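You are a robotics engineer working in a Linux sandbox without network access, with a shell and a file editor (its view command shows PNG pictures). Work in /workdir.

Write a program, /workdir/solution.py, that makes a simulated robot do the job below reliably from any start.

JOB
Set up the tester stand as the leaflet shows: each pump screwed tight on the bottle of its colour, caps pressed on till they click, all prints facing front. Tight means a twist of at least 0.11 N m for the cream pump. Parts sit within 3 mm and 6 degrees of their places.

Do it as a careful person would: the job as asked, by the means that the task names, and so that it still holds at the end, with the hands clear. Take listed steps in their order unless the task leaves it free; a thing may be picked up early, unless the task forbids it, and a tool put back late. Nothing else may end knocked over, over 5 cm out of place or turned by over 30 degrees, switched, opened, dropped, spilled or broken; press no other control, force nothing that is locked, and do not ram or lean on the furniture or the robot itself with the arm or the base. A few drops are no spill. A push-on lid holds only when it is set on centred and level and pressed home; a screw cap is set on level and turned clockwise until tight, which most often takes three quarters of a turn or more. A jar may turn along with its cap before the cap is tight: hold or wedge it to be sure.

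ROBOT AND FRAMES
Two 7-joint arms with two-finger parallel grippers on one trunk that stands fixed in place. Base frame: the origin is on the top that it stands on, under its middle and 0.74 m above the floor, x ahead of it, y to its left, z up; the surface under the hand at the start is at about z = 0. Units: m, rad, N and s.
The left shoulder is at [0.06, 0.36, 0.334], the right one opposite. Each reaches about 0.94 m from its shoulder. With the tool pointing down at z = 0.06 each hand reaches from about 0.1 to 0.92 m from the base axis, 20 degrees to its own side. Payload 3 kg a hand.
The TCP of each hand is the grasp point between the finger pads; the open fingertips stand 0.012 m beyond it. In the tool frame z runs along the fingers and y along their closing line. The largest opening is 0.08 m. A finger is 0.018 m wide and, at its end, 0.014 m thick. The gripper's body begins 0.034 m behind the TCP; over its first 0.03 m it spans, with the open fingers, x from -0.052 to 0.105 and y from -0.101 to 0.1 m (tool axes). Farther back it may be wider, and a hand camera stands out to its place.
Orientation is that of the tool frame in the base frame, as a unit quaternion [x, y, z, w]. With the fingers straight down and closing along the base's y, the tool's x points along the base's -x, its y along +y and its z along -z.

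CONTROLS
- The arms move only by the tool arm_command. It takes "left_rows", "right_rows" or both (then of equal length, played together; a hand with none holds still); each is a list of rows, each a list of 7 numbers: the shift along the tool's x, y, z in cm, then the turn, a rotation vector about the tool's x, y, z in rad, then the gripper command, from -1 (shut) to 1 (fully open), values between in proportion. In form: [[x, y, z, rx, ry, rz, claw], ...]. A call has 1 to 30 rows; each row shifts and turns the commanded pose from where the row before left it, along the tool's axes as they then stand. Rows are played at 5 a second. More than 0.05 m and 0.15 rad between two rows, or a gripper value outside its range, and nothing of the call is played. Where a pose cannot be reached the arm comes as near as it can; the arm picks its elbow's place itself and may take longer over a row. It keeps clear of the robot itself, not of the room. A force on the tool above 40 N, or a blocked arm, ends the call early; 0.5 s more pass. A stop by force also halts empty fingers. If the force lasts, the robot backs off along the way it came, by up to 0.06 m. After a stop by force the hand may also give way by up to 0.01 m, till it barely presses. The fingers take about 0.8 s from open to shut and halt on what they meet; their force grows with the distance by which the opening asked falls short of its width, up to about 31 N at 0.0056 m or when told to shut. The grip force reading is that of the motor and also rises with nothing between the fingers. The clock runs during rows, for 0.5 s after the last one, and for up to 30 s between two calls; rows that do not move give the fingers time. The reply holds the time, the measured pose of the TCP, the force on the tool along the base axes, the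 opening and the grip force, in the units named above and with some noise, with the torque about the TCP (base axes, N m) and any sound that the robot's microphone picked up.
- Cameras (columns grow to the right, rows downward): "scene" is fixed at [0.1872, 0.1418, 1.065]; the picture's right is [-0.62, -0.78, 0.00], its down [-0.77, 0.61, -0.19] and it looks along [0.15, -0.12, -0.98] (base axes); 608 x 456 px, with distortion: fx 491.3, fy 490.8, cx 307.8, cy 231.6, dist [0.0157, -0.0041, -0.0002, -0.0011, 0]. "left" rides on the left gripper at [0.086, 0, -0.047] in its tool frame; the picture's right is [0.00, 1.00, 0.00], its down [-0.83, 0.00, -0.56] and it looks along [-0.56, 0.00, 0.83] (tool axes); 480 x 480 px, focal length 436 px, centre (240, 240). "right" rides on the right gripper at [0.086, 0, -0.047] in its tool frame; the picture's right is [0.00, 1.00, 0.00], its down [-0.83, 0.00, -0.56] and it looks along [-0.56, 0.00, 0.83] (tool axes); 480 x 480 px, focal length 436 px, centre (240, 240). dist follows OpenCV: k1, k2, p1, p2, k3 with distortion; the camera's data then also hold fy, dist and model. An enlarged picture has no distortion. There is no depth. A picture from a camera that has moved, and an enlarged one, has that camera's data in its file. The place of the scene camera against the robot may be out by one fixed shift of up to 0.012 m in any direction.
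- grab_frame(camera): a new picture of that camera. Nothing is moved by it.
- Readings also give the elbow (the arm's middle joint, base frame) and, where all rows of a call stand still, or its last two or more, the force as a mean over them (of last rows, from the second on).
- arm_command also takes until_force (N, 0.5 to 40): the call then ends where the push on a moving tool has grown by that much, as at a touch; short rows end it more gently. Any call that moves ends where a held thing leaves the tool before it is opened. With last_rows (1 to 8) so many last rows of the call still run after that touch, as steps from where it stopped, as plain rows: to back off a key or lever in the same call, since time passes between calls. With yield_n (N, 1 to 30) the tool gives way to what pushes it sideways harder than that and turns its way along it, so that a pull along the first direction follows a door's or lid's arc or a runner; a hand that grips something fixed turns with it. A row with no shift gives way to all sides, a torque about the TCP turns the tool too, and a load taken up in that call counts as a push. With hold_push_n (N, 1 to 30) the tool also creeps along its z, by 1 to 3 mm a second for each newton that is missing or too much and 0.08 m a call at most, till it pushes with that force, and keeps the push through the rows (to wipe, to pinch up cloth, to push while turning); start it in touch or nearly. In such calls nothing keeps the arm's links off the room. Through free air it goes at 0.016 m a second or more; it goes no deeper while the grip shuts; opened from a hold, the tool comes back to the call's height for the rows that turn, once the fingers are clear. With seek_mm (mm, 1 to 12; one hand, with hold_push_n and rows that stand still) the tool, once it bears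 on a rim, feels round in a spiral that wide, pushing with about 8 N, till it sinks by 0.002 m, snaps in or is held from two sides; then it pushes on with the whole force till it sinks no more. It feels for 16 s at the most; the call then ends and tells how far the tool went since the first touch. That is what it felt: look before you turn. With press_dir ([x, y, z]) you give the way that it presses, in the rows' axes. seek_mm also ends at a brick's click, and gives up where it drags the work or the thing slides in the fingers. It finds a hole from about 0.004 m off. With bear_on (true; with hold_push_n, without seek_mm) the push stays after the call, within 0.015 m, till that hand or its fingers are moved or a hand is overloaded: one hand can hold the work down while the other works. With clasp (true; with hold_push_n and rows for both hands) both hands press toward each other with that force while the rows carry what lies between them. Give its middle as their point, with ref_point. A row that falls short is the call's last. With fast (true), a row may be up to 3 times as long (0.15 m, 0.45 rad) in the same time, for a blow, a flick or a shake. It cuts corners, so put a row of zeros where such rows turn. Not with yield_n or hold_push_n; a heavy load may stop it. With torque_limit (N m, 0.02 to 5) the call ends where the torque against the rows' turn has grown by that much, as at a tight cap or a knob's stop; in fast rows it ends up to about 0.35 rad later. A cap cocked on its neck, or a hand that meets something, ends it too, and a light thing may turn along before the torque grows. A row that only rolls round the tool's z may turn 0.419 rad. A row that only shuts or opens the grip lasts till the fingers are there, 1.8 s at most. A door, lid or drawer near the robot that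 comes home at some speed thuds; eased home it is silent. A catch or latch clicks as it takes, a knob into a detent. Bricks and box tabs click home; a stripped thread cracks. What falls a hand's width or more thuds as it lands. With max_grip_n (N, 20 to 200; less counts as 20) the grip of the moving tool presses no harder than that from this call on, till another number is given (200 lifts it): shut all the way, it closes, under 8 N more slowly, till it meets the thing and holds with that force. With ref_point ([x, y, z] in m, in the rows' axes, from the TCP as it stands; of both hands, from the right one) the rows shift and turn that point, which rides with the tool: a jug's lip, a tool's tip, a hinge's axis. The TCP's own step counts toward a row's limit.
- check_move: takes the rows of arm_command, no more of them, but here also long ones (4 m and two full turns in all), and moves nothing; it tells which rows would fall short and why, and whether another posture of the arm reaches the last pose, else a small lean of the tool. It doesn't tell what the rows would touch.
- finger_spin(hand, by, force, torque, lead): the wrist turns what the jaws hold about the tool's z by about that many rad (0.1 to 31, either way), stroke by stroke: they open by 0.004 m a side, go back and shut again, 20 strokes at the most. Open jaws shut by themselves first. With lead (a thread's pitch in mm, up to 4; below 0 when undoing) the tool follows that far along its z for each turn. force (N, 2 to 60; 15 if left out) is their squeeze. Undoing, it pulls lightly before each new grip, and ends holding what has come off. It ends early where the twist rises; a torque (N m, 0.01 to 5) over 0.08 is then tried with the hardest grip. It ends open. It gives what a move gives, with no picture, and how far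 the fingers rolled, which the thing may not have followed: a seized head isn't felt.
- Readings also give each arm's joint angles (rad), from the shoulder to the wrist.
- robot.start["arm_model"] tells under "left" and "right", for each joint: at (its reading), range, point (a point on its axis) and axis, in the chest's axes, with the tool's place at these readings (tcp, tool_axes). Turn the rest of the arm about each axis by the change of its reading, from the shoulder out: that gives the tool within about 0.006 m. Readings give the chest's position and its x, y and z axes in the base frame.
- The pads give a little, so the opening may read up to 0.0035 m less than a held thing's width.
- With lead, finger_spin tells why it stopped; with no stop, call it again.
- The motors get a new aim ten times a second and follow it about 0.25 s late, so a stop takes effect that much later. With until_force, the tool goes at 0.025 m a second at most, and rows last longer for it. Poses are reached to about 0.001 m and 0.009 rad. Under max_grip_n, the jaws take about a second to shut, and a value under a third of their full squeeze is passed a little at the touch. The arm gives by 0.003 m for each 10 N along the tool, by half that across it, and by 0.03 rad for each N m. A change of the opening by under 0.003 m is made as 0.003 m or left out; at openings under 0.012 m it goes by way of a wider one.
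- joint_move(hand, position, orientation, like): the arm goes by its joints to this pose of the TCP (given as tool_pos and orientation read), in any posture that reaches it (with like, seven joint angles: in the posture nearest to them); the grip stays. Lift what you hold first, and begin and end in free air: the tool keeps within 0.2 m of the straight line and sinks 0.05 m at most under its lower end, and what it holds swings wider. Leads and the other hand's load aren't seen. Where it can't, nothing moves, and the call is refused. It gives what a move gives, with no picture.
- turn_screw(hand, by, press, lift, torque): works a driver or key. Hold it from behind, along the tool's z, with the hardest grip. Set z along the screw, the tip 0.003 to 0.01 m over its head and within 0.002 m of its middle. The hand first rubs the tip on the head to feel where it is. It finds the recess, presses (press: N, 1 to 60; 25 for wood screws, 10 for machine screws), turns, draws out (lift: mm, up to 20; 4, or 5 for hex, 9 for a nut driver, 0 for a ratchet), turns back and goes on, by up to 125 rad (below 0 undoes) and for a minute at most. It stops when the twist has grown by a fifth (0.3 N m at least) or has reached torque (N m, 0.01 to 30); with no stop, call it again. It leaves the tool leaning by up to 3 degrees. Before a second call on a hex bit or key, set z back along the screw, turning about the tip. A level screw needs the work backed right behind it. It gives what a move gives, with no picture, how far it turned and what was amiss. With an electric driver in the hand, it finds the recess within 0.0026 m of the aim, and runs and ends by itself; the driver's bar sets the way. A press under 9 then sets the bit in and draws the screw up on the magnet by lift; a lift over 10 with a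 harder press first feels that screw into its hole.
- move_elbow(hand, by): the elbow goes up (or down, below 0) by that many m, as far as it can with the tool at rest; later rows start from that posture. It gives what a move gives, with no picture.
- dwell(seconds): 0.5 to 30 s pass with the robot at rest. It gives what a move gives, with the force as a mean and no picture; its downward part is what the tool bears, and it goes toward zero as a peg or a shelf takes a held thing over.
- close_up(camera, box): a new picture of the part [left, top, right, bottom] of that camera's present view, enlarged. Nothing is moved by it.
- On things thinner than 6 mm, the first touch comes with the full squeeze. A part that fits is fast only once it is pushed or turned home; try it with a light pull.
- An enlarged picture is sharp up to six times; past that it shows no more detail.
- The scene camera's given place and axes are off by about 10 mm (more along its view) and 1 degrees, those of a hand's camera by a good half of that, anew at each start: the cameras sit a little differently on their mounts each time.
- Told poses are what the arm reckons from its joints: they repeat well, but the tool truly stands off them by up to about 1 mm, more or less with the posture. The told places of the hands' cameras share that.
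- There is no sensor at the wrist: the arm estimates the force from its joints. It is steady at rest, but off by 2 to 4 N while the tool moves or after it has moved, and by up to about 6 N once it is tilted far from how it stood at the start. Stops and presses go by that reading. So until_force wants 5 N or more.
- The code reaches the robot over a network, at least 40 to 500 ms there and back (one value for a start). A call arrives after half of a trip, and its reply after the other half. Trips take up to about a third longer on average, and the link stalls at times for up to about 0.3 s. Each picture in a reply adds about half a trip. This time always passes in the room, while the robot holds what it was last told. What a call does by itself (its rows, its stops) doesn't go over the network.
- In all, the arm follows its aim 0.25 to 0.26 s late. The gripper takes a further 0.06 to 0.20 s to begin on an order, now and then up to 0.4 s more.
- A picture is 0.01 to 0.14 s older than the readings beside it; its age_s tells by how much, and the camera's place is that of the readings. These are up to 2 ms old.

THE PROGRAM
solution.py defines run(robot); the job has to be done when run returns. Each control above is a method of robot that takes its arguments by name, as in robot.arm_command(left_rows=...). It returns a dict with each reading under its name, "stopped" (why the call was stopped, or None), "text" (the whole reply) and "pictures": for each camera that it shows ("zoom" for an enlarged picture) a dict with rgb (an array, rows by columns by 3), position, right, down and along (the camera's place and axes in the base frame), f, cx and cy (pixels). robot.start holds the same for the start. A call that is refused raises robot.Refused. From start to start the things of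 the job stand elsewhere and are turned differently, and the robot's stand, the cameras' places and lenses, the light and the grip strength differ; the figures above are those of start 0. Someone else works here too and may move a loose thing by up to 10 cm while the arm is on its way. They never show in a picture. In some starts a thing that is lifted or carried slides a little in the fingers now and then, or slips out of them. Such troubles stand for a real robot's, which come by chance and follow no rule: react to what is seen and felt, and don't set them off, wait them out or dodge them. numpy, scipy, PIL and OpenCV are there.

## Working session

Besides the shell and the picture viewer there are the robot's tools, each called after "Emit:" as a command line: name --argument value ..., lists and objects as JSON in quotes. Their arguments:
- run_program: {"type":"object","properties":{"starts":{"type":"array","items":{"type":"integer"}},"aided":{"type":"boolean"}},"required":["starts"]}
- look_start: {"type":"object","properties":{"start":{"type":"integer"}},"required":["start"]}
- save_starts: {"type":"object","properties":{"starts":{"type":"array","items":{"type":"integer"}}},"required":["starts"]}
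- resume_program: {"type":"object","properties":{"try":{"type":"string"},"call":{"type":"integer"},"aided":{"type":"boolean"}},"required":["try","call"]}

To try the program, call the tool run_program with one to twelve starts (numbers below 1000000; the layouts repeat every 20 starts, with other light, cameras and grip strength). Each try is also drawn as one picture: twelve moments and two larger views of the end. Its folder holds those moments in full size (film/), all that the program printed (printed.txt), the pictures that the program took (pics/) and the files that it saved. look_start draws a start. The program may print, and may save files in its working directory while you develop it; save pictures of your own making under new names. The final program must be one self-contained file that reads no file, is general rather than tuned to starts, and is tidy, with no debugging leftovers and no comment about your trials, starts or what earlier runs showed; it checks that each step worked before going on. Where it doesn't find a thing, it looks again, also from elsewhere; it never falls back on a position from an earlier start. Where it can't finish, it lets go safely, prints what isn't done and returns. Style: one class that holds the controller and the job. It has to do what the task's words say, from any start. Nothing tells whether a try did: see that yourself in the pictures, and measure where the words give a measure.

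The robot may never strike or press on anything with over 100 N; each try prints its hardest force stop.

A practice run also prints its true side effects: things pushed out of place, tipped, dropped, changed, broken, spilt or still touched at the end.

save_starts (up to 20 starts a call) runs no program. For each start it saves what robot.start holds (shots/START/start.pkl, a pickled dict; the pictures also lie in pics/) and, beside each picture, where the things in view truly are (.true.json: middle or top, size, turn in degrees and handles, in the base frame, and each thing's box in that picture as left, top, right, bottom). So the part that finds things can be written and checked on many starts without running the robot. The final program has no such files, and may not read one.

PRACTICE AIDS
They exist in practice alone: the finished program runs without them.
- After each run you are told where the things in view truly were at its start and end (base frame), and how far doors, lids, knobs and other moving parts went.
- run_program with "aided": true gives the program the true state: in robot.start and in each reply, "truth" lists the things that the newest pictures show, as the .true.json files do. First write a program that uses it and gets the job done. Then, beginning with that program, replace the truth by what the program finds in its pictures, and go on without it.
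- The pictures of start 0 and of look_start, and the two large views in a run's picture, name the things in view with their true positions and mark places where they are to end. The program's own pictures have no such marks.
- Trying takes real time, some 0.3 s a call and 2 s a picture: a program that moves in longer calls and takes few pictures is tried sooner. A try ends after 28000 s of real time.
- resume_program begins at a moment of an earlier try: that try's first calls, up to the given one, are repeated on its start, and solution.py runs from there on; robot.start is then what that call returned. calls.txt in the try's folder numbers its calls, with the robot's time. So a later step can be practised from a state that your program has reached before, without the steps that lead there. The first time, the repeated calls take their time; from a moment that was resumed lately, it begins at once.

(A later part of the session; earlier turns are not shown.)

```bash
cd /workdir; sed -n 1,85p src/20_robot.py; cat src/30_vision.py | sed -n 1,260p
```

```text
class Setback(Exception):
    """A step did not work out; it may be tried again."""


class NoWay(Setback):
    """No plan was found; nothing has moved."""


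class TesterStandJob:
    """The controller of both arms and the job."""

    def __init__(self, robot):
        self.robot = robot
        self.readings = robot.start
        self.arms = {hand: self.model_arm(hand) for hand in HANDS}
        self.mount = {camera: np.eye(4) for camera in (*HANDS, "scene")}
        self.table_colour = {}
        self.random = np.random.default_rng(1)
        self.things = {}
        for kind, colour in (("stand", "slate"), ("shelf", None), ("leaflet", None), ("rack", "wood"),
                             ("rest", "wood"), ("card", "teal"), ("block", "yellow")):
            self.add_thing(kind, kind, colour)
        for colour in COLOURS:
            self.add_thing(f"{colour} bottle", "bottle", colour)
            self.add_thing(f"{colour} pump", "pump", colour)
        for number in (1, 2, 3):
            self.add_thing(f"cap {number}", "cap", "white")
        self.stand = self.things["stand"]
        self.active, self.clicked = None, False
        self.floor = 0.19  # the arms keep above the tallest part till the table is surveyed

    def add_thing(self, name, kind, colour):
        self.things[name] = Record(name=name, kind=kind, colour=colour, shape=SHAPES[kind],
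                                   pose=None, last_seen=None, placed=False, front=0.0)

    # The arms' geometry

    def model_arm(self, hand):
        """An arm's joints at the start, and balls round its links with 15 mm to spare."""
        start = self.robot.start
        model = start["arm_model"][hand]
        chest = shift(*start["chest position"])
        points, axes = apply(chest, np.array(model["point"])), unit(np.array(model["axis"]))
        tool = chest @ frame(model["tcp"], turn_of(np.array(model["tool_axes"]).T))
        shoulder, _, upper, elbow, wrist, _, flange = points
        back, up = unit(axes[4] * (axes[4] @ (elbow - wrist))), -tool[:3, 2]
        bulge = unit(np.cross(up, flange - wrist)) * -np.sign(shoulder[1])
        balls = [(0, shoulder * [1, 1, z], 0.072) for z in (0.25, 0.45, 0.68)]
        balls += [(0, shoulder * [1, 1, 0] - [back_by, 0, -0.01], 0.09) for back_by in (0.015, 0.07)]
        balls += [(1, shoulder + axes[1] * side, 0.07) for side in (-0.06, 0.06)]
        balls += [(2, shoulder + (upper - shoulder) * part, 0.062) for part in (0.3, 0.55, 0.8)]
        balls += [(3, elbow + axes[3] * side, 0.062) for side in (-0.055, 0.055)]
        balls += [(4, wrist + back * way, 0.062) for way in (0.3, 0.23)]
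        balls += [(5, wrist + back * way + bulge * out, 0.045)
                  for way, out in ((0.17, 0.04), (0.115, 0.07), (0.06, 0.08), (0, 0.08))]
        balls += [(6, wrist + bulge * 0.01, 0.058)]
        balls += [(6, flange + up * way, 0.05) for way in (0.1, 0.145)]
        return Record(hand=hand, zero=np.array(model["at"]), limits=np.array(model["range"]),
                      points=points, axes=axes, tool=tool, base=shoulder * [1, 1, 0],
                      links=np.array([ball[0] for ball in balls]),
                      centres=np.array([ball[1] for ball in balls]),
                      radii=np.array([ball[2] for ball in balls]) + 0.015,
                      opening=OPEN, load=None, grasp=None, firm_grasp=None, held_width=0.0, park=None,
                      above=None, visited=[], shunned=[], refused=[])

    @staticmethod
    def link_poses(arm, postures):
        """How each link has moved since the start."""
        poses = [np.broadcast_to(np.eye(4), postures.shape[:-1] + (4, 4))]
        for point, axis, angles in zip(arm.points, arm.axes, np.moveaxis(postures - arm.zero, -1, 0)):
            joint = poses[0].copy()
            joint[..., :3, :3] = about(axis, angles)
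            joint[..., :3, 3] = point - joint[..., :3, :3] @ point
            poses.append(poses[-1] @ joint)
        return np.stack(poses, -3)

    def tool_at(self, arm, postures):
        return self.link_poses(arm, postures)[..., 7, :, :] @ arm.tool

    @staticmethod
    def postures_for(arm, pose):
        """The postures that reach a tool pose, for many angles of the last joint."""
        axes, points = arm.axes, arm.points

    # Pictures

    def view_of(self, picture, camera):
        """A picture with its camera's data, in colours relative to the table's."""
        rgb = cv2.GaussianBlur(np.asarray(picture["rgb"], np.float32), (0, 0), 0.6)
        told = shift(*picture["position"])
        told[:3, :3] = Rotation.from_matrix(
            np.array([picture["right"], picture["down"], picture["along"]]).T).as_matrix()
        return Record(camera=camera, told=told, error=np.eye(4), raw=rgb, masks={},
                      balls=POLE - [0, 0, 0, 0.012],
                      focal=np.array([picture["f"], picture.get("fy", picture["f"])]),
                      centre=np.array([picture["cx"], picture["cy"]]) - 0.5,
                      lens=np.array(picture.get("dist", np.zeros(5)), float),
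                      size=np.array(rgb.shape[1::-1]))

    def snapshot(self, camera):
        """A new picture, with balls round the robot as it then stood."""
        view = self.view_of(self.call("grab_frame", camera=camera)["pictures"][camera], camera)
        for arm in self.arms.values():
            centres, radii = self.arm_balls(arm, self.posture(arm), self.hand_balls(self.width(arm)))
            radii += np.where(np.arange(len(radii)) < len(arm.radii), -0.012, 0.0025)
            view.balls = np.vstack([view.balls, np.column_stack([centres, radii])])
        return view

    def robot_depths(self, view):
        """How far off the robot itself stands in each pixel."""
        if "robot" not in view.masks:
            view.masks["robot"] = np.full(view.size[::-1], 9, np.float32)
            pixels, depths = self.project(view, view.balls[:, :3])
            for index in np.argsort(-depths):
                radius, depth = view.balls[index, 3], depths[index]
                if depth > radius + 0.01:
                    cv2.circle(view.masks["robot"], tuple(map(int, pixels[index])),
                               int(radius * view.focal[0] / depth), float(depth), -1)
        return view.masks["robot"]

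    def eye(self, view):
        return view.told @ self.mount[view.camera] @ view.error

    def project(self, view, points):
        """Pixels and depths of points of the base frame."""
        eye = self.eye(view)
        seen = (points - eye[:3, 3]) @ eye[:3, :3]
        flat = seen[..., :2] / np.maximum(seen[..., 2:], 0.01)
        square = np.minimum((flat ** 2).sum(-1, keepdims=True), 1.0)
        flat = flat * (1 + square * (view.lens[0] + square * view.lens[1]))
        return flat * view.focal + view.centre, seen[..., 2]

    def point_at(self, view, pixels, height):
        """Where the rays through these pixels meet a level plane."""
        eye = self.eye(view)
        flat = (np.asarray(pixels, float) - view.centre) / view.focal
        flat = flat / (1 + view.lens[0] * (flat ** 2).sum(-1, keepdims=True))
        rays = np.concatenate([flat, np.ones_like(flat[..., :1])], -1) @ eye[:3, :3].T
        return eye[:3, 3] + rays * (height - eye[2, 3]) / np.minimum(rays[..., 2:], -0.05)

    @staticmethod
    def sample(image, pixels):
        if not len(pixels):
            return np.zeros(pixels.shape[:-1] + image.shape[2:])
        places = pixels.reshape(len(pixels), -1, 2).astype(np.float32)
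        values = cv2.remap(image, places, None, cv2.INTER_LINEAR, borderMode=cv2.BORDER_REPLICATE)
        return values.reshape(pixels.shape[:-1] + image.shape[2:])

    @staticmethod
    def chroma(rgb):
        """Redness, yellowness and brightness."""
        red, green, blue = np.moveaxis(rgb, -1, 0)
        total = red + green + blue
        scale = 1.5 / (total + 0.2)
        return (red - green) * scale, ((red + green) / 2 - blue) * 1.15 * scale, total / 3

    def balance(self, views):
        """Learns the colour that the table has in a camera: the commonest warm one."""
        rgb = np.concatenate([view.raw[::4, ::4].reshape(-1, 3) for view in views])
        red, yellow, bright = self.chroma(rgb / 150)
        warm = (bright > 0.45) & (bright < 1.55) & (yellow > 0.05)
        counts, reds, yellows = np.histogram2d(
            red[warm], yellow[warm], [np.arange(-0.1, 0.2, 0.004), np.arange(0, 0.32, 0.004)])
        counts = cv2.GaussianBlur(counts, (0, 0), 2)
        peaks = np.argwhere((counts == cv2.dilate(counts, np.ones((7, 7))))
                            & (counts > 0.3 * counts.max()))
        row, column = peaks[peaks[:, 1].argmax()]
        table = warm & (np.hypot(red - reds[row] - 0.002, yellow - yellows[column] - 0.002) < 0.02)
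        self.table_colour[views[0].camera] = np.median(rgb[table], 0)
        for view in views:
            view.masks = {}

    def mask(self, view, colour):
        """How much each pixel has this colour, from 0 to 255."""
        if colour not in view.masks:
            red, yellow, bright = self.chroma(
                cv2.GaussianBlur(view.raw, (0, 0), 0.8) / self.table_colour[view.camera].astype(np.float32))
            warmth, across = 0.55 * red + 0.83 * yellow, red - 0.68 * yellow
            shares = {
                "green": ramp(-red, 0.05, 0.14) * ramp(yellow, -0.08, -0.03),
                "pink": ramp(across, 0.05, 0.14) * ramp(red, 0.04, 0.1),
                "orange": ramp(warmth, 0.22, 0.34) * ramp(red, 0.11, 0.17),
                "yellow": ramp(-across, 0.045, 0.085) * ramp(red, -0.05, -0.02),
                "wood": ramp(warmth, 0.08, 0.16) * ramp(-warmth, -0.42, -0.34) * ramp(-abs(across), -0.07, -0.04),
                "teal": ramp(-red, 0.045, 0.075) * ramp(-yellow, 0.06, 0.1) * ramp(bright, 0.4, 0.5),
                "white": ramp(-yellow, 0.02, 0.05) * ramp(-abs(red + 0.015), -0.05, -0.035) * ramp(bright, 0.4, 0.55),
                "slate": np.maximum(ramp(-yellow, 0.04, 0.08) * ramp(-bright, -1.1, -0.9), ramp(-bright, -0.2, -0.12)),
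            }
            view.masks.update({name: (255 * share).astype(np.uint8) for name, share in shares.items()})
        return view.masks[colour]

    def share(self, view, colour, pixels):
        return self.sample(self.mask(view, colour), pixels) / 255

    def tone(self, view, pixels):
        """The colours at some pixels, relative to the table's."""
        return self.sample(view.raw, pixels) / self.table_colour[view.camera]

    # Fitting models to pictures

    @staticmethod
    def behind(eye, points, boxes, grow):
        """Which points have one of the boxes between them and the eye."""
        way = eye - points
        way = np.where(abs(way) < 1e-9, 1e-9, way)[:, None]
        near = (boxes[:, 0] - grow - points[:, None]) / way
        far = (boxes[:, 1] + grow - points[:, None]) / way
        enter, leave = np.minimum(near, far).max(-1), np.maximum(near, far).min(-1)
        return ((enter < leave) & (leave > 0) & (enter < 1)).any(1)

    def visible(self, view, points, thing):
        """Which points lie in the picture, not hidden by the robot or by other things."""
        pixels, depth = self.project(view, points)
        shown = (depth > 0.03) & ((pixels > 4) & (pixels < view.size - 5)).all(1)
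        column, row = np.clip(pixels, 0, view.size - 1).astype(int).T
        shown &= self.robot_depths(view)[row, column] > depth - 0.012
        eye = self.eye(view)[:3, 3]
        for other in self.things.values():
            if other is not thing and other.pose is not None and shown.any():
                local = apply(inverse(other.pose), np.vstack([eye, points]))
                lifted = local[1:] + unit(local[0] - local[1:]) * 0.004
                shown &= ~self.behind(local[0], lifted, other.shape.boxes, 0.0007)
        return shown

    def in_front(self, view, pose, hull):
        """The part of a convex piece that lies before the camera."""
        ahead = self.project(view, apply(pose, hull))[1][:, None] - 0.025
        front = ahead[:, 0] > 0
        part = ahead[front, None] / (ahead[front, None] - ahead[~front])
        cuts = hull[front, None] + part * (hull[~front] - hull[front, None])
        return np.vstack([hull[front], cuts.reshape(-1, 3)])

    def outline(self, view, thing, pose, coloured=False):
        """Visible points on the outline of a thing or of its coloured part, with outward
        normals in the picture."""
        points, normals, polygons = [], [], []
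        for hull in thing.shape.patches if coloured else thing.shape.hulls:
            hull = self.in_front(view, pose, hull)
            if len(hull) < 4:
                return np.zeros((0, 3)), np.zeros((0, 2))
            pixels, depth = self.project(view, apply(pose, hull))
            ring = cv2.convexHull(pixels.astype(np.float32), returnPoints=False)[:, 0]
            ring = np.append(ring, ring[0])
            sides = np.diff(pixels[ring], axis=0)
            outward = unit(sides[:, ::-1] * [1, -1])
            arc = np.append(0, np.cumsum(length(sides) + 1e-6))
            step = max(3.0, thing.shape.size / 50 * view.focal[0] / depth.mean())
            where = np.interp(np.arange(step / 2, arc[-1], step), arc, np.arange(len(arc)))
            side = where.astype(int)
            points.append(hull[ring[side]] + (where - side)[:, None]
                          * (hull[ring[side + 1]] - hull[ring[side]]))
            normals.append(outward[side])
            polygons.append((outward, (outward * pixels[ring[:-1]]).sum(1)))
        owner = np.repeat(np.arange(len(points)), [len(part) for part in points])
        points, normals = np.concatenate(points), np.concatenate(normals)
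        eye = apply(inverse(pose), self.eye(view)[None, :3, 3])[0]
        keep = ~self.behind(eye, points, thing.shape.shades, 0.0)
        points = apply(pose, points)
        pixels = self.project(view, points)[0] + normals
        for index, (outward, offset) in enumerate(polygons):
            keep &= (owner == index) | ((pixels @ outward.T - offset).max(1) > 1)
        keep &= self.visible(view, points, thing)
        return points[keep], normals[keep]

    def inner_lines(self, view, thing, pose):
        """Visible points on the lines within a thing's outline, with their normals."""
        points, ways, facing = np.moveaxis(thing.shape.lines, 1, 0)
        eye = apply(inverse(pose), self.eye(view)[None, :3, 3])[0]
        keep = (unit(eye - points) * facing).sum(1) > 0.2
        keep &= ~self.behind(eye, points, thing.shape.boxes, -0.0003)
        ahead, points = apply(pose, points + ways * MM), apply(pose, points)
        keep &= self.visible(view, points, thing)
        along = self.project(view, ahead[keep])[0] - self.project(view, points[keep])[0]
        return points[keep], unit(along[:, ::-1] * [1, -1])

    @staticmethod
    def crossings(pixels, normals, steps):
        """Pixels across each edge, in three rows along it."""
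        along = normals[:, None, None, ::-1] * [1, -1] * np.array([-2, 0, 2])[:, None]
        return pixels[:, None, None] + normals[:, None, None] * steps[:, None, None] + along

    def colour_steps(self, view, colour, pixels, normals, reach):
        """How far outward the colour ends at each point, and how clearly."""
        width = int(np.clip(reach / 3, 2, 6))
        steps = np.arange(-int(reach) - width, int(reach) + width) + 0.5
        profile = self.share(view, colour, self.crossings(pixels, normals, steps)).mean(2)
        total = np.cumsum(np.pad(profile, ((0, 0), (1, 0))), 1)
        drop = (2 * total[:, width:-width] - total[:, :-2 * width] - total[:, 2 * width:]) / width
        offsets = np.arange(-int(reach), int(reach) + 1)
        best = (drop * np.exp(-0.3 * (offsets / reach) ** 2)).argmax(1)
        return offsets[best], ramp(drop[np.arange(len(best)), best], 0.2, 0.6)

    def sharp_edges(self, view, pixels, normals, reach):
        """The nearest edge at each point to a fraction of a pixel, and how clear it is."""
        steps = np.arange(-reach - 1, reach + 1.1, 0.5)
        profile = self.tone(view, self.crossings(pixels, normals, steps)).mean(2)
        slope = length(profile[:, 2:] - profile[:, :-2])
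        before, peak, after = slope[:, :-2], slope[:, 1:-1], slope[:, 2:]
        steps = steps[2:-2]
        worth = np.sqrt(peak) * (peak >= before) * (peak >= after) * np.exp(-0.5 * (steps / reach) ** 2)
        best = np.arange(len(worth)), worth.argmax(1)
        bend = np.minimum(before[best] - 2 * peak[best] + after[best], -1e-9)
        offsets = steps[best[1]] + np.clip(0.25 * (before[best] - after[best]) / bend, -0.25, 0.25)
        return offsets, ramp(peak[best], 0.008, 0.03) * (worth[best] > 0)

    def edge_errors(self, view, thing, pose, reach):
        """Model points, how they move the picture's edges, and how far off they are (m).
        A reach above 0 looks that far for the end of the thing's colour, one below 0 for a
        sharp edge; 0 takes the sharp edges close by, with those inside the outline."""
        points, normals = self.outline(view, thing, pose, reach > 0)
        if not reach:
            points, normals = map(np.concatenate, zip((points, normals),
                                                      self.inner_lines(view, thing, pose)))
        if len(points) < 6:
            return None
        pixels, depth = self.project(view, points)
        pixel = depth / view.focal[0]
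        if reach > 0:
            offsets, clear = self.colour_steps(view, thing.colour, pixels, normals, max(3, reach / pixel.mean()))
            spread = np.maximum(pixel, reach / 3)
        else:
            offsets, clear = self.sharp_edges(view, pixels, normals,
                                              np.clip(round((-reach or 0.0008) / pixel.mean()), 2, 8))
            spread = np.hypot(0.4 * pixel, 0.00015)
        inward = -(normals * (pixels - view.centre) / view.focal).sum(1)
        return points, np.column_stack([normals, inward]), offsets * pixel, spread, clear

    def fit(self, thing, views, pose, freedom, reaches, origin=None, calibrate=False):
        """Moves a pose till the model lies on the pictures' edges. freedom tells how far it
        may shift and turn (m, rad): about its middle, or in the frame origin. With
        calibrate, the camera's place on its mount and the arm's error in each picture are
        fitted as well."""
        axes = np.eye(3) if origin is None else origin[:3, :3]
        if calibrate:
            freedom = np.concatenate([freedom, MOUNT_ERROR, *[ARM_ERROR] * len(views)])
        stiffness, moved = 1 / np.square([*freedom, EDGE_ERROR]), np.zeros(len(freedom) + 1)
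        for reach in reaches:
            pivot = apply(pose, thing.shape.middle[None])[0] if origin is None else origin[:3, 3]
            rows = []
            for view in views:
                found = self.edge_errors(view, thing, pose, reach)
                if found is None:
                    continue
```

```bash
cd /workdir; sed -n 260,520p src/30_vision.py
```

```text
                    continue
                points, push, error, spread, clear = found
                eye = self.eye(view)
                way, seen = push @ eye[:3, :3].T, (points - eye[:3, 3]) @ eye[:3, :3]
                slopes = [way @ axes, np.cross(points - pivot, way) @ axes]
                if calibrate:
                    own = -np.column_stack([push, np.cross(seen, push)])
                    slopes += [own] + [own * (other is view) for other in views]
                weight = clear * min(1, 60 / len(points))
                rows.append(np.column_stack([error, spread, weight, *slopes, np.ones(len(points))]))
            if not rows:
                continue
            rows = np.concatenate(rows)
            (error, spread, clear), slopes = rows[:, :3].T, rows[:, 3:]
            step = np.zeros(len(moved))
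            for looseness in (4, 2, 1.5, 1.5, 1.5):
                weight = clear / (spread ** 2 + ((error - slopes @ step) / looseness) ** 2)
                step = np.linalg.solve((slopes.T * weight) @ slopes + np.diag(stiffness),
                                       (slopes.T * weight) @ error - stiffness * moved)
            moved[:-1] += step[:-1]
            pose = frame(pivot + axes @ step[:3], axes @ step[3:6]) @ shift(*-pivot) @ pose
            if calibrate:
                mount, *errors = (frame(*part) for part in step[6:-1].reshape(-1, 2, 3))
                self.mount[views[0].camera] = self.mount[views[0].camera] @ mount
                for view, error in zip(views, errors):
                    view.error = view.error @ error
        return pose

    def snugness(self, thing, views, pose, slack=0.0):
        """The share of a model's edges that lie right on edges in the pictures."""
        scores = []
        for *_, error, spread, clear in filter(None, (self.edge_errors(view, thing, pose, 0) for view in views)):
            error = error - np.clip(np.median(error), -EDGE_ERROR, EDGE_ERROR)
            scores.append(clear * np.exp(-(error / (2 * spread + slack)) ** 2))
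        return sum(map(sum, scores)) / (sum(map(len, scores)) + 5)

    def refit(self, thing, views, freedom=(0.002, 0.002, 1e-6, 1e-6, 1e-6, 0.004)):
        """The pose, within a few millimetres of the known one, that fits some pictures best."""
        fits = [self.fit(thing, views, shift(x, y) @ thing.pose, freedom, (-0.0015, -0.001, 0, 0))
                for x, y in product((0, -0.002, 0.002), repeat=2)]
        return max(fits, key=lambda pose: self.snugness(thing, views, pose)
                   * np.exp(-(length(pose[:3, 3] - thing.pose[:3, 3]) / 0.007) ** 2))

    def support(self, thing, views, pose, slack=0.002):
        """The share of the outline where the thing's colour ends, and how many points show.
        The card has no one colour, so any sharp edge counts for it."""
        total = count = 0
        for view in views:
            points, normals = self.outline(view, thing, pose, thing.kind != "card")
            if len(points):
                pixels, depth = self.project(view, points)
                step = normals * np.maximum(2.0, slack * view.focal[0] / depth)[:, None]
                if thing.kind == "card":
                    offsets, clear = self.sharp_edges(view, pixels, normals, 4)
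                    total += (clear * (abs(offsets) < 1.5)).sum()
                else:
                    deep, inside, outside = (self.share(view, thing.colour, pixels + way * step) for way in (-2, -1, 1))
                    total += (np.maximum(deep, inside) - outside).sum()
                count += len(points)
        return total / max(count, 1), count

    # Finding things

    def blobs(self, thing, view, height):
        """Places on the table where a patch of the thing's colour and size shows."""
        mask = ((self.mask(view, thing.colour) > 127) & (self.robot_depths(view) > 5)).astype(np.uint8)
        for other in self.things.values():
            for hull in other.shape.hulls if other is not thing and other.pose is not None else ():
                pixels, depth = self.project(view, apply(other.pose, hull))
                if depth.min() > 0.03:
                    cv2.fillConvexPoly(mask, cv2.convexHull(pixels.astype(np.int32)), 0)
        mask = cv2.morphologyEx(mask, cv2.MORPH_OPEN, np.ones((3, 3), np.uint8))
        mask = cv2.morphologyEx(mask, cv2.MORPH_CLOSE, np.ones((7, 7), np.uint8))
        _, _, stats, centres = cv2.connectedComponentsWithStats(mask)
        places = self.point_at(view, centres[1:], height)
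        depths = self.project(view, places)[1]
        share = stats[1:, cv2.CC_STAT_AREA] * (depths / view.focal[0]) ** 2 / thing.shape.area
        keep = (share > 0.2) & (share < 3) & (length(places[:, :2]) < 1.1)
        keep &= self.visible(view, places, thing) & (self.room_gaps(places, 0.0, [thing]) > 0.002)
        return [(min(part, 1 / part), view, place) for part, place in zip(share[keep], places[keep])]

    def guesses(self, thing, views):
        """Poses that a thing may have, the likelier ones first."""
        holder, places = HOLDERS.get(thing.kind, (None, ()))
        if holder and self.things[holder].pose is not None:
            yield from (self.things[holder].pose @ place for place in places)
        for rest in thing.shape.rests:
            middle = apply(rest, thing.shape.middle[None])[0]
            found = [blob for view in views for blob in self.blobs(thing, view, middle[2])]
            for _, view, place in sorted(found, key=lambda blob: -blob[0])[:10]:
                reach = thing.shape.size / 8
                yaws = np.linspace(0, 2 * np.pi, thing.shape.turns, endpoint=False)
                poses = [self.fit(thing, [view], shift(*place) @ spin(z=yaw) @ shift(*-middle) @ rest,
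                                  LOOSE, (reach, reach / 2, reach / 3)) for yaw in yaws]
                yield max(poses, key=lambda pose: self.credit(thing, [view], pose, reach / 4))

    def credit(self, thing, views, pose, slack=0.002):
        """The support of a pose, less where little of it shows."""
        share, count = self.support(thing, views, pose, slack)
        return share * count / (count + 10)

    def refined(self, thing, views, pose):
        reaches = (-0.003, -0.002, 0, 0) if thing.kind == "card" else (0.008, 0.005, 0.003, -0.002, 0, 0)
        return self.fit(thing, views, pose, NEAR, reaches)

    def locate(self, thing, views):
        """Looks for a thing all over some pictures; tells whether it was found."""
        best, found, thing.pose, thing.front = 0.42, None, None, 0.0
        for pose in self.guesses(thing, views):
            pose = self.refined(thing, views, pose)
            credit = self.credit(thing, views, pose)
            if credit > best:
                best, found = credit, pose
            if credit > 0.7:
                break
        thing.pose = found
        return found is not None

    def confirm(self, thing, views):
        """Refines a thing's pose where it was last seen; tells whether it is still there."""
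        pose = self.refined(thing, views, thing.pose)
        there = self.credit(thing, views, pose) > 0.4
        if there:
            thing.pose = pose
        return there

    def read_print(self, thing, views):
        """Turns a thing's pose so that its print lies on the model's front."""
        if thing.kind in PRINTS:
            other_way = thing.pose @ spin(z=np.pi)
            thing.front += sum(self.print_shows(thing, view, thing.pose)
                               - self.print_shows(thing, view, other_way) for view in views)
            if thing.front < 0:
                thing.pose, thing.front = other_way, -thing.front

    def print_shows(self, thing, view, pose):
        """Up to 1 where the model's front shows a print, down to -1 where it shows plain."""
        points = apply(pose, PRINTS[thing.kind][:, :3])
        way = self.eye(view)[:3, 3] - points.mean(0)
        facing = unit(way) @ -pose[:3, 1]
        shown = self.visible(view, points, thing)
        if facing < 0.2 or shown.mean() < 0.5:
            return 0.0
        pixels = self.project(view, points[shown])[0]
        low, middle, high = np.percentile(self.tone(view, pixels), (8, 50, 92), axis=0)
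        printed = {"bottle": ramp(middle.min() / middle.max(), 0.65, 0.85),
                   "block": ramp((high - low)[1] / high[1], 0.12, 0.3),
                   "card": ramp(self.share(view, thing.colour, pixels).mean(), 0.1, 0.4)}[thing.kind]
        return (2 * printed - 1) * shown.mean() * ramp(facing * 0.3 / length(way), 0.12, 0.6)

    # Looking about

    def viewpoint(self, arms, target, distance, headings=None, leans=(0, 20, 34), thing=None):
        """The easiest arm and posture from which a camera sees a point, or None. The camera
        looks toward a heading (rad), leaning from straight down (degrees)."""
        headings = np.arange(0, 360, 30) * DEGREE if headings is None else headings
        choices = []
        for heading, lean in product(headings, np.array(leans) * DEGREE):
            eye = target - distance * np.array([np.sin(lean) * np.cos(heading),
                                                np.sin(lean) * np.sin(heading), -np.cos(lean)])
            pose = shift(*eye) @ pointing(heading, lean - CAMERA_PITCH) @ shift(*-CAMERA_PLACE)
            sight = np.linspace(target + 0.05 * unit(eye - target), eye, 14)
            hidden = (self.room_gaps(sight, 0.0, [thing]) < 0.012).any()
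            for arm in arms:
                carried = self.carried_by(arm)
                other = self.other(arm)
                if self.hand_gaps(pose[None], carried).min() > 0.02:
                    found = self.best_posture(arm, [pose], carried,
                                              partner=None if other.load else self.parking(other))
                    if found:
                        choices.append((found[0] + 3 * hidden + 0.6 * (arm is not self.active), arm, found[1]))
        return min(choices, key=lambda choice: choice[0])[1:] if choices else None

    def look_at(self, target, distance, arms=None, **options):
        """A list with a picture of a point from a hand's camera; empty if none can see it."""
        for _ in range(2):
            found = self.viewpoint(arms or self.arms.values(), target, distance, **options)
            if found:
                with suppress(NoWay):
                    self.take_turn(*found)
                    return [self.snapshot(found[0].hand)]
        return []

    def find_stand(self):
        """Finds the stand in the scene camera, and from it the wall, shelf and leaflet."""
        for reach in (None, 0.36, 0.28):
            for arm in self.arms.values() if reach else ():
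                pose = self.tool(arm)
                pose[:3, 3] = arm.base + unit((pose[:3, 3] - arm.base) * [1, 1, 0]) * reach + 0.38 * UP
                self.glide(arm, pose)
            for camera in ("scene", *HANDS) if reach else ("scene",):
                views = [self.snapshot(camera)]
                self.balance(views)
                if self.locate(self.stand, views):
                    return self.furnish()
        raise Setback("the stand was not found")

    def furnish(self):
        if self.stand.pose[:2, 1] @ self.stand.pose[:2, 3] < 0:
            self.stand.pose = self.stand.pose @ spin(z=np.pi)
        self.things["shelf"].pose = self.stand.pose
        self.things["leaflet"].pose = self.stand.pose @ frame((0, 0.228, 0.14), (-29 * DEGREE, 0, 0))

    def calibrate(self, arm):
        """Learns how a hand's camera sits on its mount, from views of the stand."""
        middle = self.stand.pose[:3, 3]
        outward = np.arctan2(*(middle - arm.base)[1::-1])
        views = []
        for heading, leans, distance, ahead, aside in (
                (-100, (10, 25), 0.38, 0, 0.08), (-35, (35, 25), 0.45, 0, -0.1), (0, (-5, 5), 0.33, -0.05, 0),
                (0, (20, 10), 0.5, 0.1, 0), (35, (35, 25), 0.38, 0, 0.08), (100, (10, 25), 0.38, 0, -0.08)):
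            heading = outward + heading * DEGREE
            target = middle + (spin(z=heading) @ shift(ahead, aside))[:3, 3]
            views += self.look_at(target, distance, [arm], leans=leans, thing=self.stand,
                                  headings=heading + np.array([-15, 0, 15]) * DEGREE)
        if len(views) < 3:
            raise Setback(f"the {arm.hand} camera cannot be brought over the stand")
        self.balance(views)
        pose = self.stand.pose
        for reaches in ((0.04, 0.03, 0.02, 0.012, 0.008, 0.005, 0.003), (-0.004, -0.003, -0.002, -0.002, 0, 0, 0, 0)):
            pose = self.fit(self.stand, views, pose, (0.03, 0.03, 1e-6, 1e-6, 1e-6, 0.1), reaches,
                            calibrate=True)
            self.balance(views)
        if self.credit(self.stand, views, pose) < 0.5:
            raise Setback(f"the {arm.hand} camera does not see the stand where it should")
        self.stand.pose = pose
        self.furnish()
        return views

    def missing(self):
        return [thing for thing in self.things.values() if thing.colour and thing.pose is None]

    def take_stock(self, views):
        """Looks for the missing things, and measures them once all that hides them is known."""
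        for thing in [thing for thing in self.missing() if self.locate(thing, views)]:
            self.confirm(thing, views)
            self.read_print(thing, views)

    def survey(self, views=()):
        """Looks over the table, and again from elsewhere while something is missing."""
        views = list(views)
        spots = [(-0.22, 0.08), (-0.46, 0.06), (-0.42, -0.16), (-0.15, -0.2),
                 (0.12, -0.22), (0.4, -0.18), (0.32, 0.08)]
        wider = [(0.55, 0.05), (0.2, 0.15), (0, -0.3), (-0.1, 0.1), (-0.3, -0.05), (-0.6, -0.1), (-0.6, 0.2)]
        for leans, spots in (((0, 15), spots), ((25, 35), wider), ((35, 45), spots)):
            for x, y in spots:
                views += self.look_at((self.stand.pose @ shift(x, y))[:3, 3], 0.44, leans=leans)
            self.take_stock(views)
            if not self.missing():
                return
```

```bash
cd /workdir; cat src/40_job.py
```

```text
    # Taking and setting down

    def middle(self, thing):
        return apply(thing.pose, thing.shape.middle[None])[0]

    def search(self, thing, views=()):
        """Finds a thing that is not where it was last seen: near there, or anywhere."""
        group = [thing]
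        if thing.kind in HOLDERS:
            holder = self.things[HOLDERS[thing.kind][0]]
            group = [holder] + [other for other in self.things.values()
                                if other.kind == thing.kind and not other.placed]
        views, last = list(views), None if thing.pose is None else self.middle(thing) * [1, 1, 0]
        for member in group:
            member.pose = None
        for leans in () if last is None else ((0, 15), (30, 40)):
            views += self.look_at(last, 0.42, leans=leans)
            self.take_stock(views)
            if thing.pose is not None:
                return
        self.survey()
        if thing.pose is None:
            raise Setback(f"the {thing.name} was not found")

    def inspect(self, thing):
        """Looks at a thing's faces till it is clear which of them bears the print."""
        if thing.pose is None:
            self.search(thing)
        for sides in ((-90, 90), (-120, -60, 60, 120), (-90,), (90,), (-130, -50, 50, 130)):
            if thing.kind not in PRINTS or thing.front > 0.8:
                return
            target = apply(thing.pose, PRINTS[thing.kind][:, :3]).mean(0)
            views = self.look_at(target, 0.2 + thing.shape.size / 2, leans=(50, 35), thing=thing,
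                                 headings=yaw_of(thing.pose) + np.array(sides) * DEGREE)
            if views and self.confirm(thing, views):
                self.read_print(thing, views)
            elif views:
                self.search(thing, views)
        if thing.front < 0.2:
            raise Setback(f"the print of the {thing.name} cannot be seen")

    @staticmethod
    def grip_width(thing, grasp):
        extent = np.ptp(thing.shape.boxes[0], axis=0)
        return extent[abs(grasp[:3, 1]).argmax()]

    def access(self, arm, thing, pose, grasp, spare, skip=(), skews=(0,), slanted=False):
        """The best way for an arm to bring a grasp down on a thing in this pose, with the
        fingers so much wider than it; None if there is none. It comes straight down, or
        slanted along the fingers. With skews, closing the fingers may turn the thing."""
        kind, other = HANDLING[thing.kind], self.other(arm)
        opening = self.grip_width(thing, grasp) + 2 * spare if len(skews) == 1 else OPEN
        hand, loaded = self.hand_balls(opening), self.hand_balls(opening, thing, grasp)
        pivot, ways = shift(grasp[0, 3]), []
        bottom = pose[2, 3] + thing.shape.boxes[:, 0, 2].min()
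        for tier, top in enumerate((max(HIGH - bottom, kind.clear + 0.03), HIGH + 0.035 - bottom, kind.clear)):
            for yaw, slant in product(range(0, 360, 15) if thing.shape.round else skews, {False, slanted}):
                turn = pivot @ spin(z=yaw * DEGREE) @ inverse(pivot)
                tool = pose @ turn @ grasp
                rise = tool[:3, 2] / min(tool[2, 2], -0.5) if slant else UP
                line = np.array([shift(*rise * z) @ tool for z in np.linspace(top, 0, 17)])
                gap = self.hand_gaps(line, hand, [thing, *skip]).min()
                if min(gap, self.hand_gaps(line[-1:], HAND).min()) < 0.001:
                    continue
                if slanted and self.room_gaps(apply(line, loaded[len(hand):, :3]), loaded[len(hand):, 3],
                                              [thing]).min() < -0.002:
                    continue
                found = self.best_posture(arm, line[::4], loaded, [thing],
                                          None if other.load else self.parking(other))
                if found:
                    cost = found[0] + 250 * max(0.012 - gap, 0) + tier / 2 + slant
                    ways.append(Record(cost=cost + abs(yaw) / 15 * (not thing.shape.round), posture=found[1],
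                                       turn=turn, rise=rise, top=top, opening=opening))
            if ways:
                return min(ways, key=lambda way: way.cost)
        return None

    def way_in(self, arm, thing, grasp, seat, base):
        return self.access(arm, thing, seat, grasp, HANDLING[thing.kind].spare, [] if base is self.stand else [base])

    def plan(self, thing, onward, skews=(0,)):
        """The arm, the grasp and the way down to a thing. onward gives the way to its next
        place for an arm and a grasp."""
        kind, plans = HANDLING[thing.kind], []
        holders = [self.things[HOLDERS[thing.kind][0]]] if thing.kind in HOLDERS else []
        for lean in kind.pitches:
            for arm, (x, height, yaw), pitch in product(self.arms.values(), kind.grips, {lean, -lean}):
                corner = 9 * np.sin(lean * DEGREE) + 12 * (np.cos(lean * DEGREE) - 1)
                grasp = shift(x * MM, 0, (height + corner) * MM) @ pointing(yaw * DEGREE, pitch * DEGREE)
                take = (self.access(arm, thing, thing.pose, grasp, 0.011, holders, skews, not holders)
                        or self.access(arm, thing, thing.pose, grasp, 0.004, holders, skews, not holders))
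                give = take and onward(arm, grasp)
                if give:
                    cost = take.cost + give.cost + lean / 12 + abs(x) / 40 + 0.6 * (arm is not self.active)
                    plans.append((cost, arm, grasp, take))
            if plans and min(plan[0] for plan in plans) < 5 + lean / 8:
                break
        if not plans:
            raise NoWay(f"no arm can take the {thing.name} to its place")
        return min(plans, key=lambda plan: plan[0])[1:]

    def take(self, thing, onward, skews=(0,)):
        """Picks a thing up; gives the arm that holds it."""
        for _ in range(4):
            self.inspect(thing)
            arm, grasp, way = self.plan(thing, onward, skews)
            self.take_turn(arm, way.posture)
            self.set_fingers(arm, way.opening)
            top, views = self.tool(arm), []
            near = min(thing.shape.boxes[:, 1, 2].max() - grasp[2, 3] + 0.025, way.top)
            for height in (way.top, near):
                if views:
                    self.glide(arm, shift(*way.rise * height) @ thing.pose @ way.turn @ grasp)
                views.append(self.snapshot(arm.hand))
                if not (self.confirm(thing, views[-1:]) and self.confirm(thing, views)):
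                    self.glide(arm, top)
                    self.search(thing, views[-1:])
                    break
            else:
                self.settle(arm, shift(*way.rise * near) @ thing.pose @ way.turn @ grasp)
                self.grip(arm, thing, thing.pose @ way.turn, grasp)
                self.lift(arm, way)
                return arm
        raise Setback(f"the {thing.name} does not stay where it was seen")

    def grip(self, arm, thing, pose, grasp):
        """Goes down round a thing and closes the fingers on it."""
        if self.glide(arm, pose @ grasp, 0.005, touch=7):
            raise Setback(f"the fingers met something on their way to the {thing.name}")
        self.settle(arm, pose @ grasp)
        self.set_fingers(arm, 0.0)
        if not -0.0037 < self.width(arm) - self.grip_width(thing, grasp) < 0.002:
            raise Setback(f"the fingers did not close on the {thing.name}")
        off = inverse(self.tool(arm)) @ pose @ grasp
        arm.load, arm.grasp, thing.placed = thing, grasp @ shift(-off[0, 3], 0, -off[2, 3]), False
        arm.held_width, arm.firm_grasp = self.width(arm), arm.grasp

    def lift(self, arm, way):
        """Lifts the held part, a little aside if something hangs close over it."""
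        start = self.tool(arm)
        load = self.carried_by(arm)[len(self.hand_balls(OPEN)):]
        line = np.array([shift(*way.rise * z) @ start for z in np.linspace(0.03, way.top, 12)])
        asides = [np.eye(4)] + [shift(*point) for point in circle(5, 0, 12)]
        spared = [thing for thing in self.things.values() if thing.kind != "shelf"]
        gaps = [self.room_gaps(apply(aside @ line, load[:, :3]), load[:, 3], spared, within=0.002).min()
                for aside in asides]
        aside = asides[np.argmax(gaps)]
        self.glide(arm, aside @ line[0], 0.008)
        self.glide(arm, aside @ line[-1])

    def side_view(self, arm):
        """A list with the other hand's picture of the held part; empty if it cannot see it."""
        other, thing = self.other(arm), arm.load
        if self.active is other:
            return [self.snapshot(other.hand)]
        angles = np.array((0, 20, -20, 40, -40) if thing.kind == "card" else (35, -35, 55, -55)) * DEGREE
        across = np.arctan2(*self.tool(arm)[1::-1, 1])
        return self.look_at(thing.pose[:3, 3], 0.22 + thing.shape.size / 2, [other], leans=(65, 50), thing=thing,
                            headings=across + np.append(angles, angles + np.pi))

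    def measure_slide(self, arm, views):
        """Finds how the held part lies in the fingers, wherever it has slid."""
        thing, tool, fits = arm.load, self.tool(arm), []
        reaches = (-0.004, -0.003, -0.002, 0, 0) if thing.kind == "card" else (0.008, 0.005, 0.003, -0.002, -0.001, 0, 0)
        for down, turn in product((0, 0.005, 0.01), np.arange(-4, 5) * 0.005 / thing.shape.size):
            pose = shift(z=-down) @ tool @ spin(y=turn) @ inverse(arm.grasp)
            pose = self.fit(thing, views, pose, IN_HAND, reaches, tool)
            fits.append((self.credit(thing, views, pose) + self.snugness(thing, views, pose), pose))
        score, pose = max(fits, key=lambda fit: fit[0])
        if score < 0.6:
            raise Setback(f"the {thing.name} cannot be made out in the fingers")
        arm.grasp = arm.firm_grasp = inverse(pose) @ tool

    def measure_load(self, arm, base):
        """Measures the held part, and tells where this arm's camera sees the thing under it.
        That camera shows a slide but hardly its extent, and the card only edge-on: then the
        other hand looks from the side."""
        thing, tool, views = arm.load, self.tool(arm), [self.snapshot(arm.hand)]
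        seen, firm = self.refit(base, views), tool @ inverse(arm.firm_grasp)
        pose = self.fit(thing, views, firm, LEVEL, (0.004, 0.002, -0.002, -0.0015, -0.001, 0, 0))
        slide = (pose - firm)[:3, 3] @ tool[:3, :3]
        if (thing.kind != "card" and length(slide * [1, 0.5, 1]) < 0.0016
                and self.snugness(thing, views, pose, 0.0005) > 0.5):
            arm.grasp = inverse(pose) @ tool
        else:
            for view in self.side_view(arm):
                view.error = inverse(self.eye(view)) @ seen @ inverse(self.refit(base, [view])) @ self.eye(view)
                views.append(view)
            self.measure_slide(arm, views)
        thing.pose = self.tool(arm) @ inverse(arm.grasp)
        return seen

    def hover(self, arm, seat, base):
        """Brings the held part down to just over its seat, measuring on the way. Gives the
        way taken and the seat as this arm has to aim at it."""
        thing = arm.load
        for _ in range(4):
            way, planned = self.way_in(arm, thing, arm.grasp, seat, base), arm.grasp
            if not way:
                raise NoWay(f"the {thing.name} cannot be set in as it lies in the fingers")
            self.take_turn(arm, way.posture)
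            target = seat @ way.turn
            for height in (way.top, HANDLING[thing.kind].hover):
                self.glide(arm, shift(z=height) @ target @ arm.grasp, 0.012)
                seen = self.measure_load(arm, base) @ inverse(base.pose) @ seat
                target = shift(*(seen - seat)[:3, 3]) @ seat @ way.turn
                slide = inverse(planned) @ arm.grasp
                if length(slide[:3, 3]) > 0.004 or length(turn_of(slide)) > 0.05:
                    self.rise(arm, way.top - height)
                    break
            else:
                self.settle(arm, shift(z=height) @ target @ arm.grasp, inverse(arm.grasp)[:3, 3])
                return way, target
        raise Setback(f"the {thing.name} keeps sliding in the fingers")

    def set_in(self, arm, seat, base):
        """Lowers the held part till it rests in its seat; it feels its way if it meets a rim."""
        thing, rests_at = arm.load, HANDLING[arm.load.kind].rests_at
        way, target = self.hover(arm, seat, base)
        self.glide(arm, shift(z=rests_at - 0.002 if rests_at else 0) @ target @ arm.grasp, 0.002, touch=8)
        if thing.pose[2, 3] - seat[2, 3] - rests_at > 0.002:
            self.play(arm, [np.zeros(6)] * 3, hold_push_n=8, seek_mm=4, press_dir=(-self.tool(arm)[2, :3]).tolist())
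        short = thing.pose[2, 3] - seat[2, 3] - rests_at
        if short > 0.0025:
            raise Setback(f"the {thing.name} stopped {short / MM:.0f} mm short of its seat")
        return way

    def let_go(self, arm, way):
        """Opens the fingers and rises; gives pictures of the part from close by and from above."""
        self.set_fingers(arm, way.opening)
        arm.load, views = None, []
        self.play(arm, [np.zeros(6)] * 2)
        for height in (0.04, way.top - 0.04):
            self.rise(arm, height)
            views.append(self.snapshot(arm.hand))
        return views

    def sits(self, thing, views, seat):
        """Whether a part that was let go stands upright in its seat. The card has play to lean."""
        thing.pose = seat
        if thing.kind == "card":
            seat = self.refit(self.stand, views) @ inverse(self.stand.pose) @ seat
            fits = [self.fit(thing, views, seat @ spin(x=lean), LEANING, (-0.002, -0.0015, -0.001, 0, 0), seat)
                    for lean in np.linspace(-2.5, 2.5, 5) * DEGREE]
            pose = max(fits, key=lambda fit: self.snugness(thing, views, fit, EDGE_ERROR))
        else:
            pose = self.refit(thing, views, (0.002, 0.002, 1e-6, 1e-6, 1e-6, 0.03))
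        if self.snugness(thing, views, pose, EDGE_ERROR) < 0.62 or self.credit(thing, views, pose) < 0.3:
            self.lose(thing)
        off = inverse(seat) @ pose
        return (thing.pose is not None and length(off[:3, 3]) < 0.004 and tilt_of(off) < 1.8 * DEGREE
                and (thing.shape.round or abs(yaw_of(off)) < 5 * DEGREE))

    def onward(self, thing, seat, base):
        return lambda arm, grasp: self.way_in(arm, thing, grasp, seat, base)

    @contextmanager
    def imagining(self, poses):
        """Lets the planner see things, given by name, in other poses."""
        before = {name: self.things[name].pose for name in poses}
        try:
            for name, pose in poses.items():
                self.things[name].pose = pose
            yield
        finally:
            for name, pose in before.items():
                self.things[name].pose = pose

    def can_plan(self, thing, onward, poses):
        with self.imagining(poses), suppress(NoWay):
            return bool(self.plan(thing, onward))
        return False

    def free_spots(self, thing):
        """Poses on the table before the stand with room round them, the roomiest first."""
        poses = np.array([self.stand.pose @ frame((x, y, 0), (0, 0, yaw * DEGREE)) for x, y, yaw in product(
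            np.arange(-0.45, 0.46, 0.075), np.arange(-0.27, 0.1, 0.06), (0, 45, 90, 135))])
        corners = apply(poses, np.array(list(product(*thing.shape.boxes[0].T))))
        room = self.room_gaps(corners, 0.0, [thing], within=0.09).min(1)
        for base in (np.zeros(3), *(arm.base for arm in self.arms.values())):
            room = np.minimum(room, length(poses[:, :3, 3] - base) - 0.2)
        order = np.argsort(0.03 * length(poses[:, :3, 3] - self.stand.pose[:3, 3]) - room)
        return poses[order[room[order] > 0.03]][:40]

    def relocate(self, thing, onward, later):
        """Moves a thing that cannot go straight to its seat to a spot from which it can,
        once the things in later stand as given there."""
        spots = list(islice((spot for spot in self.free_spots(thing)
                             if self.can_plan(thing, onward, {**later, thing.name: spot})), 5))

        def way_down(arm, grasp):
            for spot in spots:
                way = self.access(arm, thing, spot, grasp, 0.008)
                if way:
                    return Record(spot=spot, **vars(way))
            return None

        arm = self.holder_of(thing) or self.take(thing, way_down, (0, -30, 30, -50, 50))
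        way = way_down(arm, arm.grasp)
        if not way:
            raise NoWay(f"there is no room to set the {thing.name} down")
        self.take_turn(arm, way.posture)
        self.measure_load(arm, self.stand)
        self.glide(arm, shift(z=0.02) @ way.spot @ way.turn @ arm.grasp)
        self.glide(arm, shift(z=-0.002) @ way.spot @ way.turn @ arm.grasp, 0.003, touch=6)
        views = self.let_go(arm, way)
        thing.pose = way.spot
        if not self.confirm(thing, views):
            self.search(thing, views)

    # The steps of the leaflet

    def holder_of(self, thing):
        return next((arm for arm in self.arms.values() if arm.load is thing), None)

    def install(self, thing, seat, base, entry=np.eye(4)):
        """Brings a part to its seat and sees that it sits there."""
        arm = self.holder_of(thing) or self.take(thing, self.onward(thing, seat @ entry, base))
        self.clicked = False
        views = self.let_go(arm, self.set_in(arm, seat @ entry, base))
        if not self.sits(thing, views, seat @ shift(z=HANDLING[thing.kind].rests_at)):
            raise Setback(f"the {thing.name} does not sit in its place")
        if thing.kind == "cap":
            self.press_home(arm, thing)
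        thing.pose, thing.placed = seat @ shift(z=HANDLING[thing.kind].rests_at * (thing.kind == "pump")), True

    def press_home(self, arm, cap):
        """Presses a cap down with shut fingers, a little at a time, till it clicks."""
        self.set_fingers(arm, 0.0)
        above = self.tool(arm)
        tip = apply(above, np.array([[-0.007 * np.clip(10 * above[2, 0], -1, 1), 0, 0.012]]))[0]
        top = cap.pose[:3, 3] + cap.shape.boxes[0, 1, 2] * UP
        self.glide(arm, shift(*top - tip + 0.02 * UP) @ above)
        self.glide(arm, shift(*top - tip + 0.002 * UP) @ above, 0.005, touch=8)
        down = np.append(-0.001 * above[2, :3], np.zeros(3))
        for _ in range(20):
            if self.clicked or self.readings[f"{arm.hand}_contact_force"][2] > 32:
                break
            self.play(arm, [down])
        self.rise(arm, 0.06)
        if not self.clicked:
            raise Setback("a cap did not click")

    def plan_strokes(self, pump, seat):
        """The arm, its posture over a pump, and the arc through which the hand can turn there."""
        grip, step = seat @ shift(z=HANDLING["pump"].grips[0][1] * MM), 10 * DEGREE
        bottle, hand = self.things[f"{pump.colour} bottle"], self.hand_balls(0.044)
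        poses = np.array([shift(*grip[:3, 3]) @ pointing(-index * step) for index in range(36)])
        gaps = np.min([self.hand_gaps(shift(z=z) @ poses, hand, [pump, bottle]).min(1)
                       for z in (0, 0.03, 0.06)], 0)
        plans = []
        for arm, first in product(self.arms.values(), range(0, 36, 2)):
            free = np.cumprod(np.roll(gaps, -first) > 0.004).sum()
            arc, sense = min(STROKE, (free - 2) * step), -np.sign(arm.base[1])

            def lack(postures):
                end = postures[:, 6] + sense * arc
                return 20 * np.maximum(np.maximum(arm.limits[6, 0] - end, end - arm.limits[6, 1]) + 0.45, 0)

            line = [shift(z=z) @ poses[first] for z in (0.08, 0.04, 0)]
            found = arc > 0.3 and self.best_posture(arm, line, hand, [], self.parking(self.other(arm)), lack)
            if found:
                plans.append((found[0] + 8 / arc + 0.6 * (arm is not self.active), arm, found[1], line[-1], arc))
        if not plans:
            raise Setback(f"no hand can turn the {pump.name}")
        return min(plans, key=lambda plan: plan[0])[1:]

    def tighten(self, pump, seat):
        """Screws a pump down stroke by stroke, till the twist rises."""
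        arm, posture, lowest, arc = self.plan_strokes(pump, seat)
        self.take_turn(arm, posture)
        self.set_fingers(arm, 0.044)
        views = [self.snapshot(arm.hand)]
        seat = self.refit(pump, views) @ inverse(pump.pose) @ seat
        lowest[:2, 3] = seat[:2, 3]
        above = pump.pose[2, 3] - seat[2, 3]
        if self.glide(arm, shift(z=above) @ lowest, 0.005, touch=7):
            raise Setback(f"the fingers met something on their way to the {pump.name}")
        for _ in range(int(24 / arc)):
            self.settle(arm, shift(z=max(above, arc / 2 / np.pi * PITCH_OF_THREAD * MM)) @ lowest)
            reply = self.call("finger_spin", hand=arm.hand, by=arc, force=20, torque=TWIST, lead=PITCH_OF_THREAD)
            above -= reply["fingers rolled"] / 2 / np.pi * PITCH_OF_THREAD * MM
            tight = "torque" in (reply["stopped"] or "")
            self.set_fingers(arm, 0.044)
            if tight:
                break
            back = turn_of(inverse(self.tool(arm)) @ lowest)[2]
            self.play(arm, [np.array([0, 0, 0, 0, 0, back / 7])] * 7)
        views = self.let_go(arm, Record(opening=0.044, top=0.08))
        if not (self.sits(pump, views, seat) and tight):
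            raise Setback(f"the {pump.name} is not screwed down")
        pump.pose = seat

    def seats(self):
        """Where each part belongs, by its name, in the leaflet's order."""
        sockets = [shift(x, 0, 0.012) for x in (-0.085, 0, 0.085)]
        names = [f"{colour} {kind}" for kind in ("bottle", "pump") for colour in COLOURS]
        names += ["cap 1", "cap 2", "cap 3", "block", "card"]
        places = [socket @ shift(z=z) for z in (0, 0.082, 0.099) for socket in sockets]
        places += [shift(0, -0.054, 0.012), shift(0, 0.06, 0.012)]
        return {name: self.stand.pose @ place for name, place in zip(names, places)}

    def steps(self):
        """The leaflet's steps, as what each achieves and how."""
        things, seats = self.things, self.seats()

        def install(name, base="stand", entry=np.eye(4)):
            return partial(self.install, things[name], seats[name], things[base], entry)

        steps = [(f"the {colour} bottle in its socket", install(f"{colour} bottle")) for colour in COLOURS]
        for colour in COLOURS:
            pump = f"{colour} pump"
            steps.append((f"the {pump} on its bottle", install(pump, f"{colour} bottle")))
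            steps.append((f"the {pump} screwed tight", partial(self.tighten, things[pump], seats[pump])))
        steps += [(f"a cap on the {colour} pump", install(f"cap {number}", f"{colour} pump"))
                  for number, colour in enumerate(COLOURS, 1)]
        return steps + [("the price block in its slot", install("block", entry=BLOCK_LEAN)),
                        ("the card in its slot", install("card"))]

    def prepare(self):
        self.find_stand()
        arms = sorted(self.arms.values(), key=lambda arm: -length(arm.base - self.stand.pose[:3, 3]))
        self.survey([view for arm in arms for view in self.calibrate(arm)])
        self.floor = 0.0

    def free_block(self):
        """Moves the price block now if the filled stand would leave no way to fetch it."""
        block, seats = self.things["block"], self.seats()
        onward = self.onward(block, seats.pop("block") @ BLOCK_LEAN, self.stand)
        del seats["card"]
        self.inspect(block)
        if self.holder_of(block) or not self.can_plan(block, onward, seats):
            self.relocate(block, onward, seats)

    def back_out(self):
        """Takes each hand back up the way it came; an empty one opens a little first."""
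        for arm in self.arms.values():
            if arm.above is not None and length((arm.above - self.tool(arm))[:3, 3]) > 0.01:
                if not arm.load:
                    self.set_fingers(arm, max(arm.opening, self.width(arm) + 0.008))
                self.glide(arm, arm.above, 0.012)

    def attempt(self, action):
        """Tries something a few times; tells whether it worked."""
        for _ in range(TRIES):
            try:
                action()
                return True
            except Setback as setback:
                print(f"Setback: {setback}.")
                self.back_out()
        return False

    def work(self):
        """Does the job and tells what is left undone."""
        if not self.attempt(self.prepare):
            return ["the whole job"]
        self.attempt(self.free_block)
        steps = self.steps()
        while steps and self.attempt(steps[0][1]):
            del steps[0]
        return [name for name, _ in steps]
```

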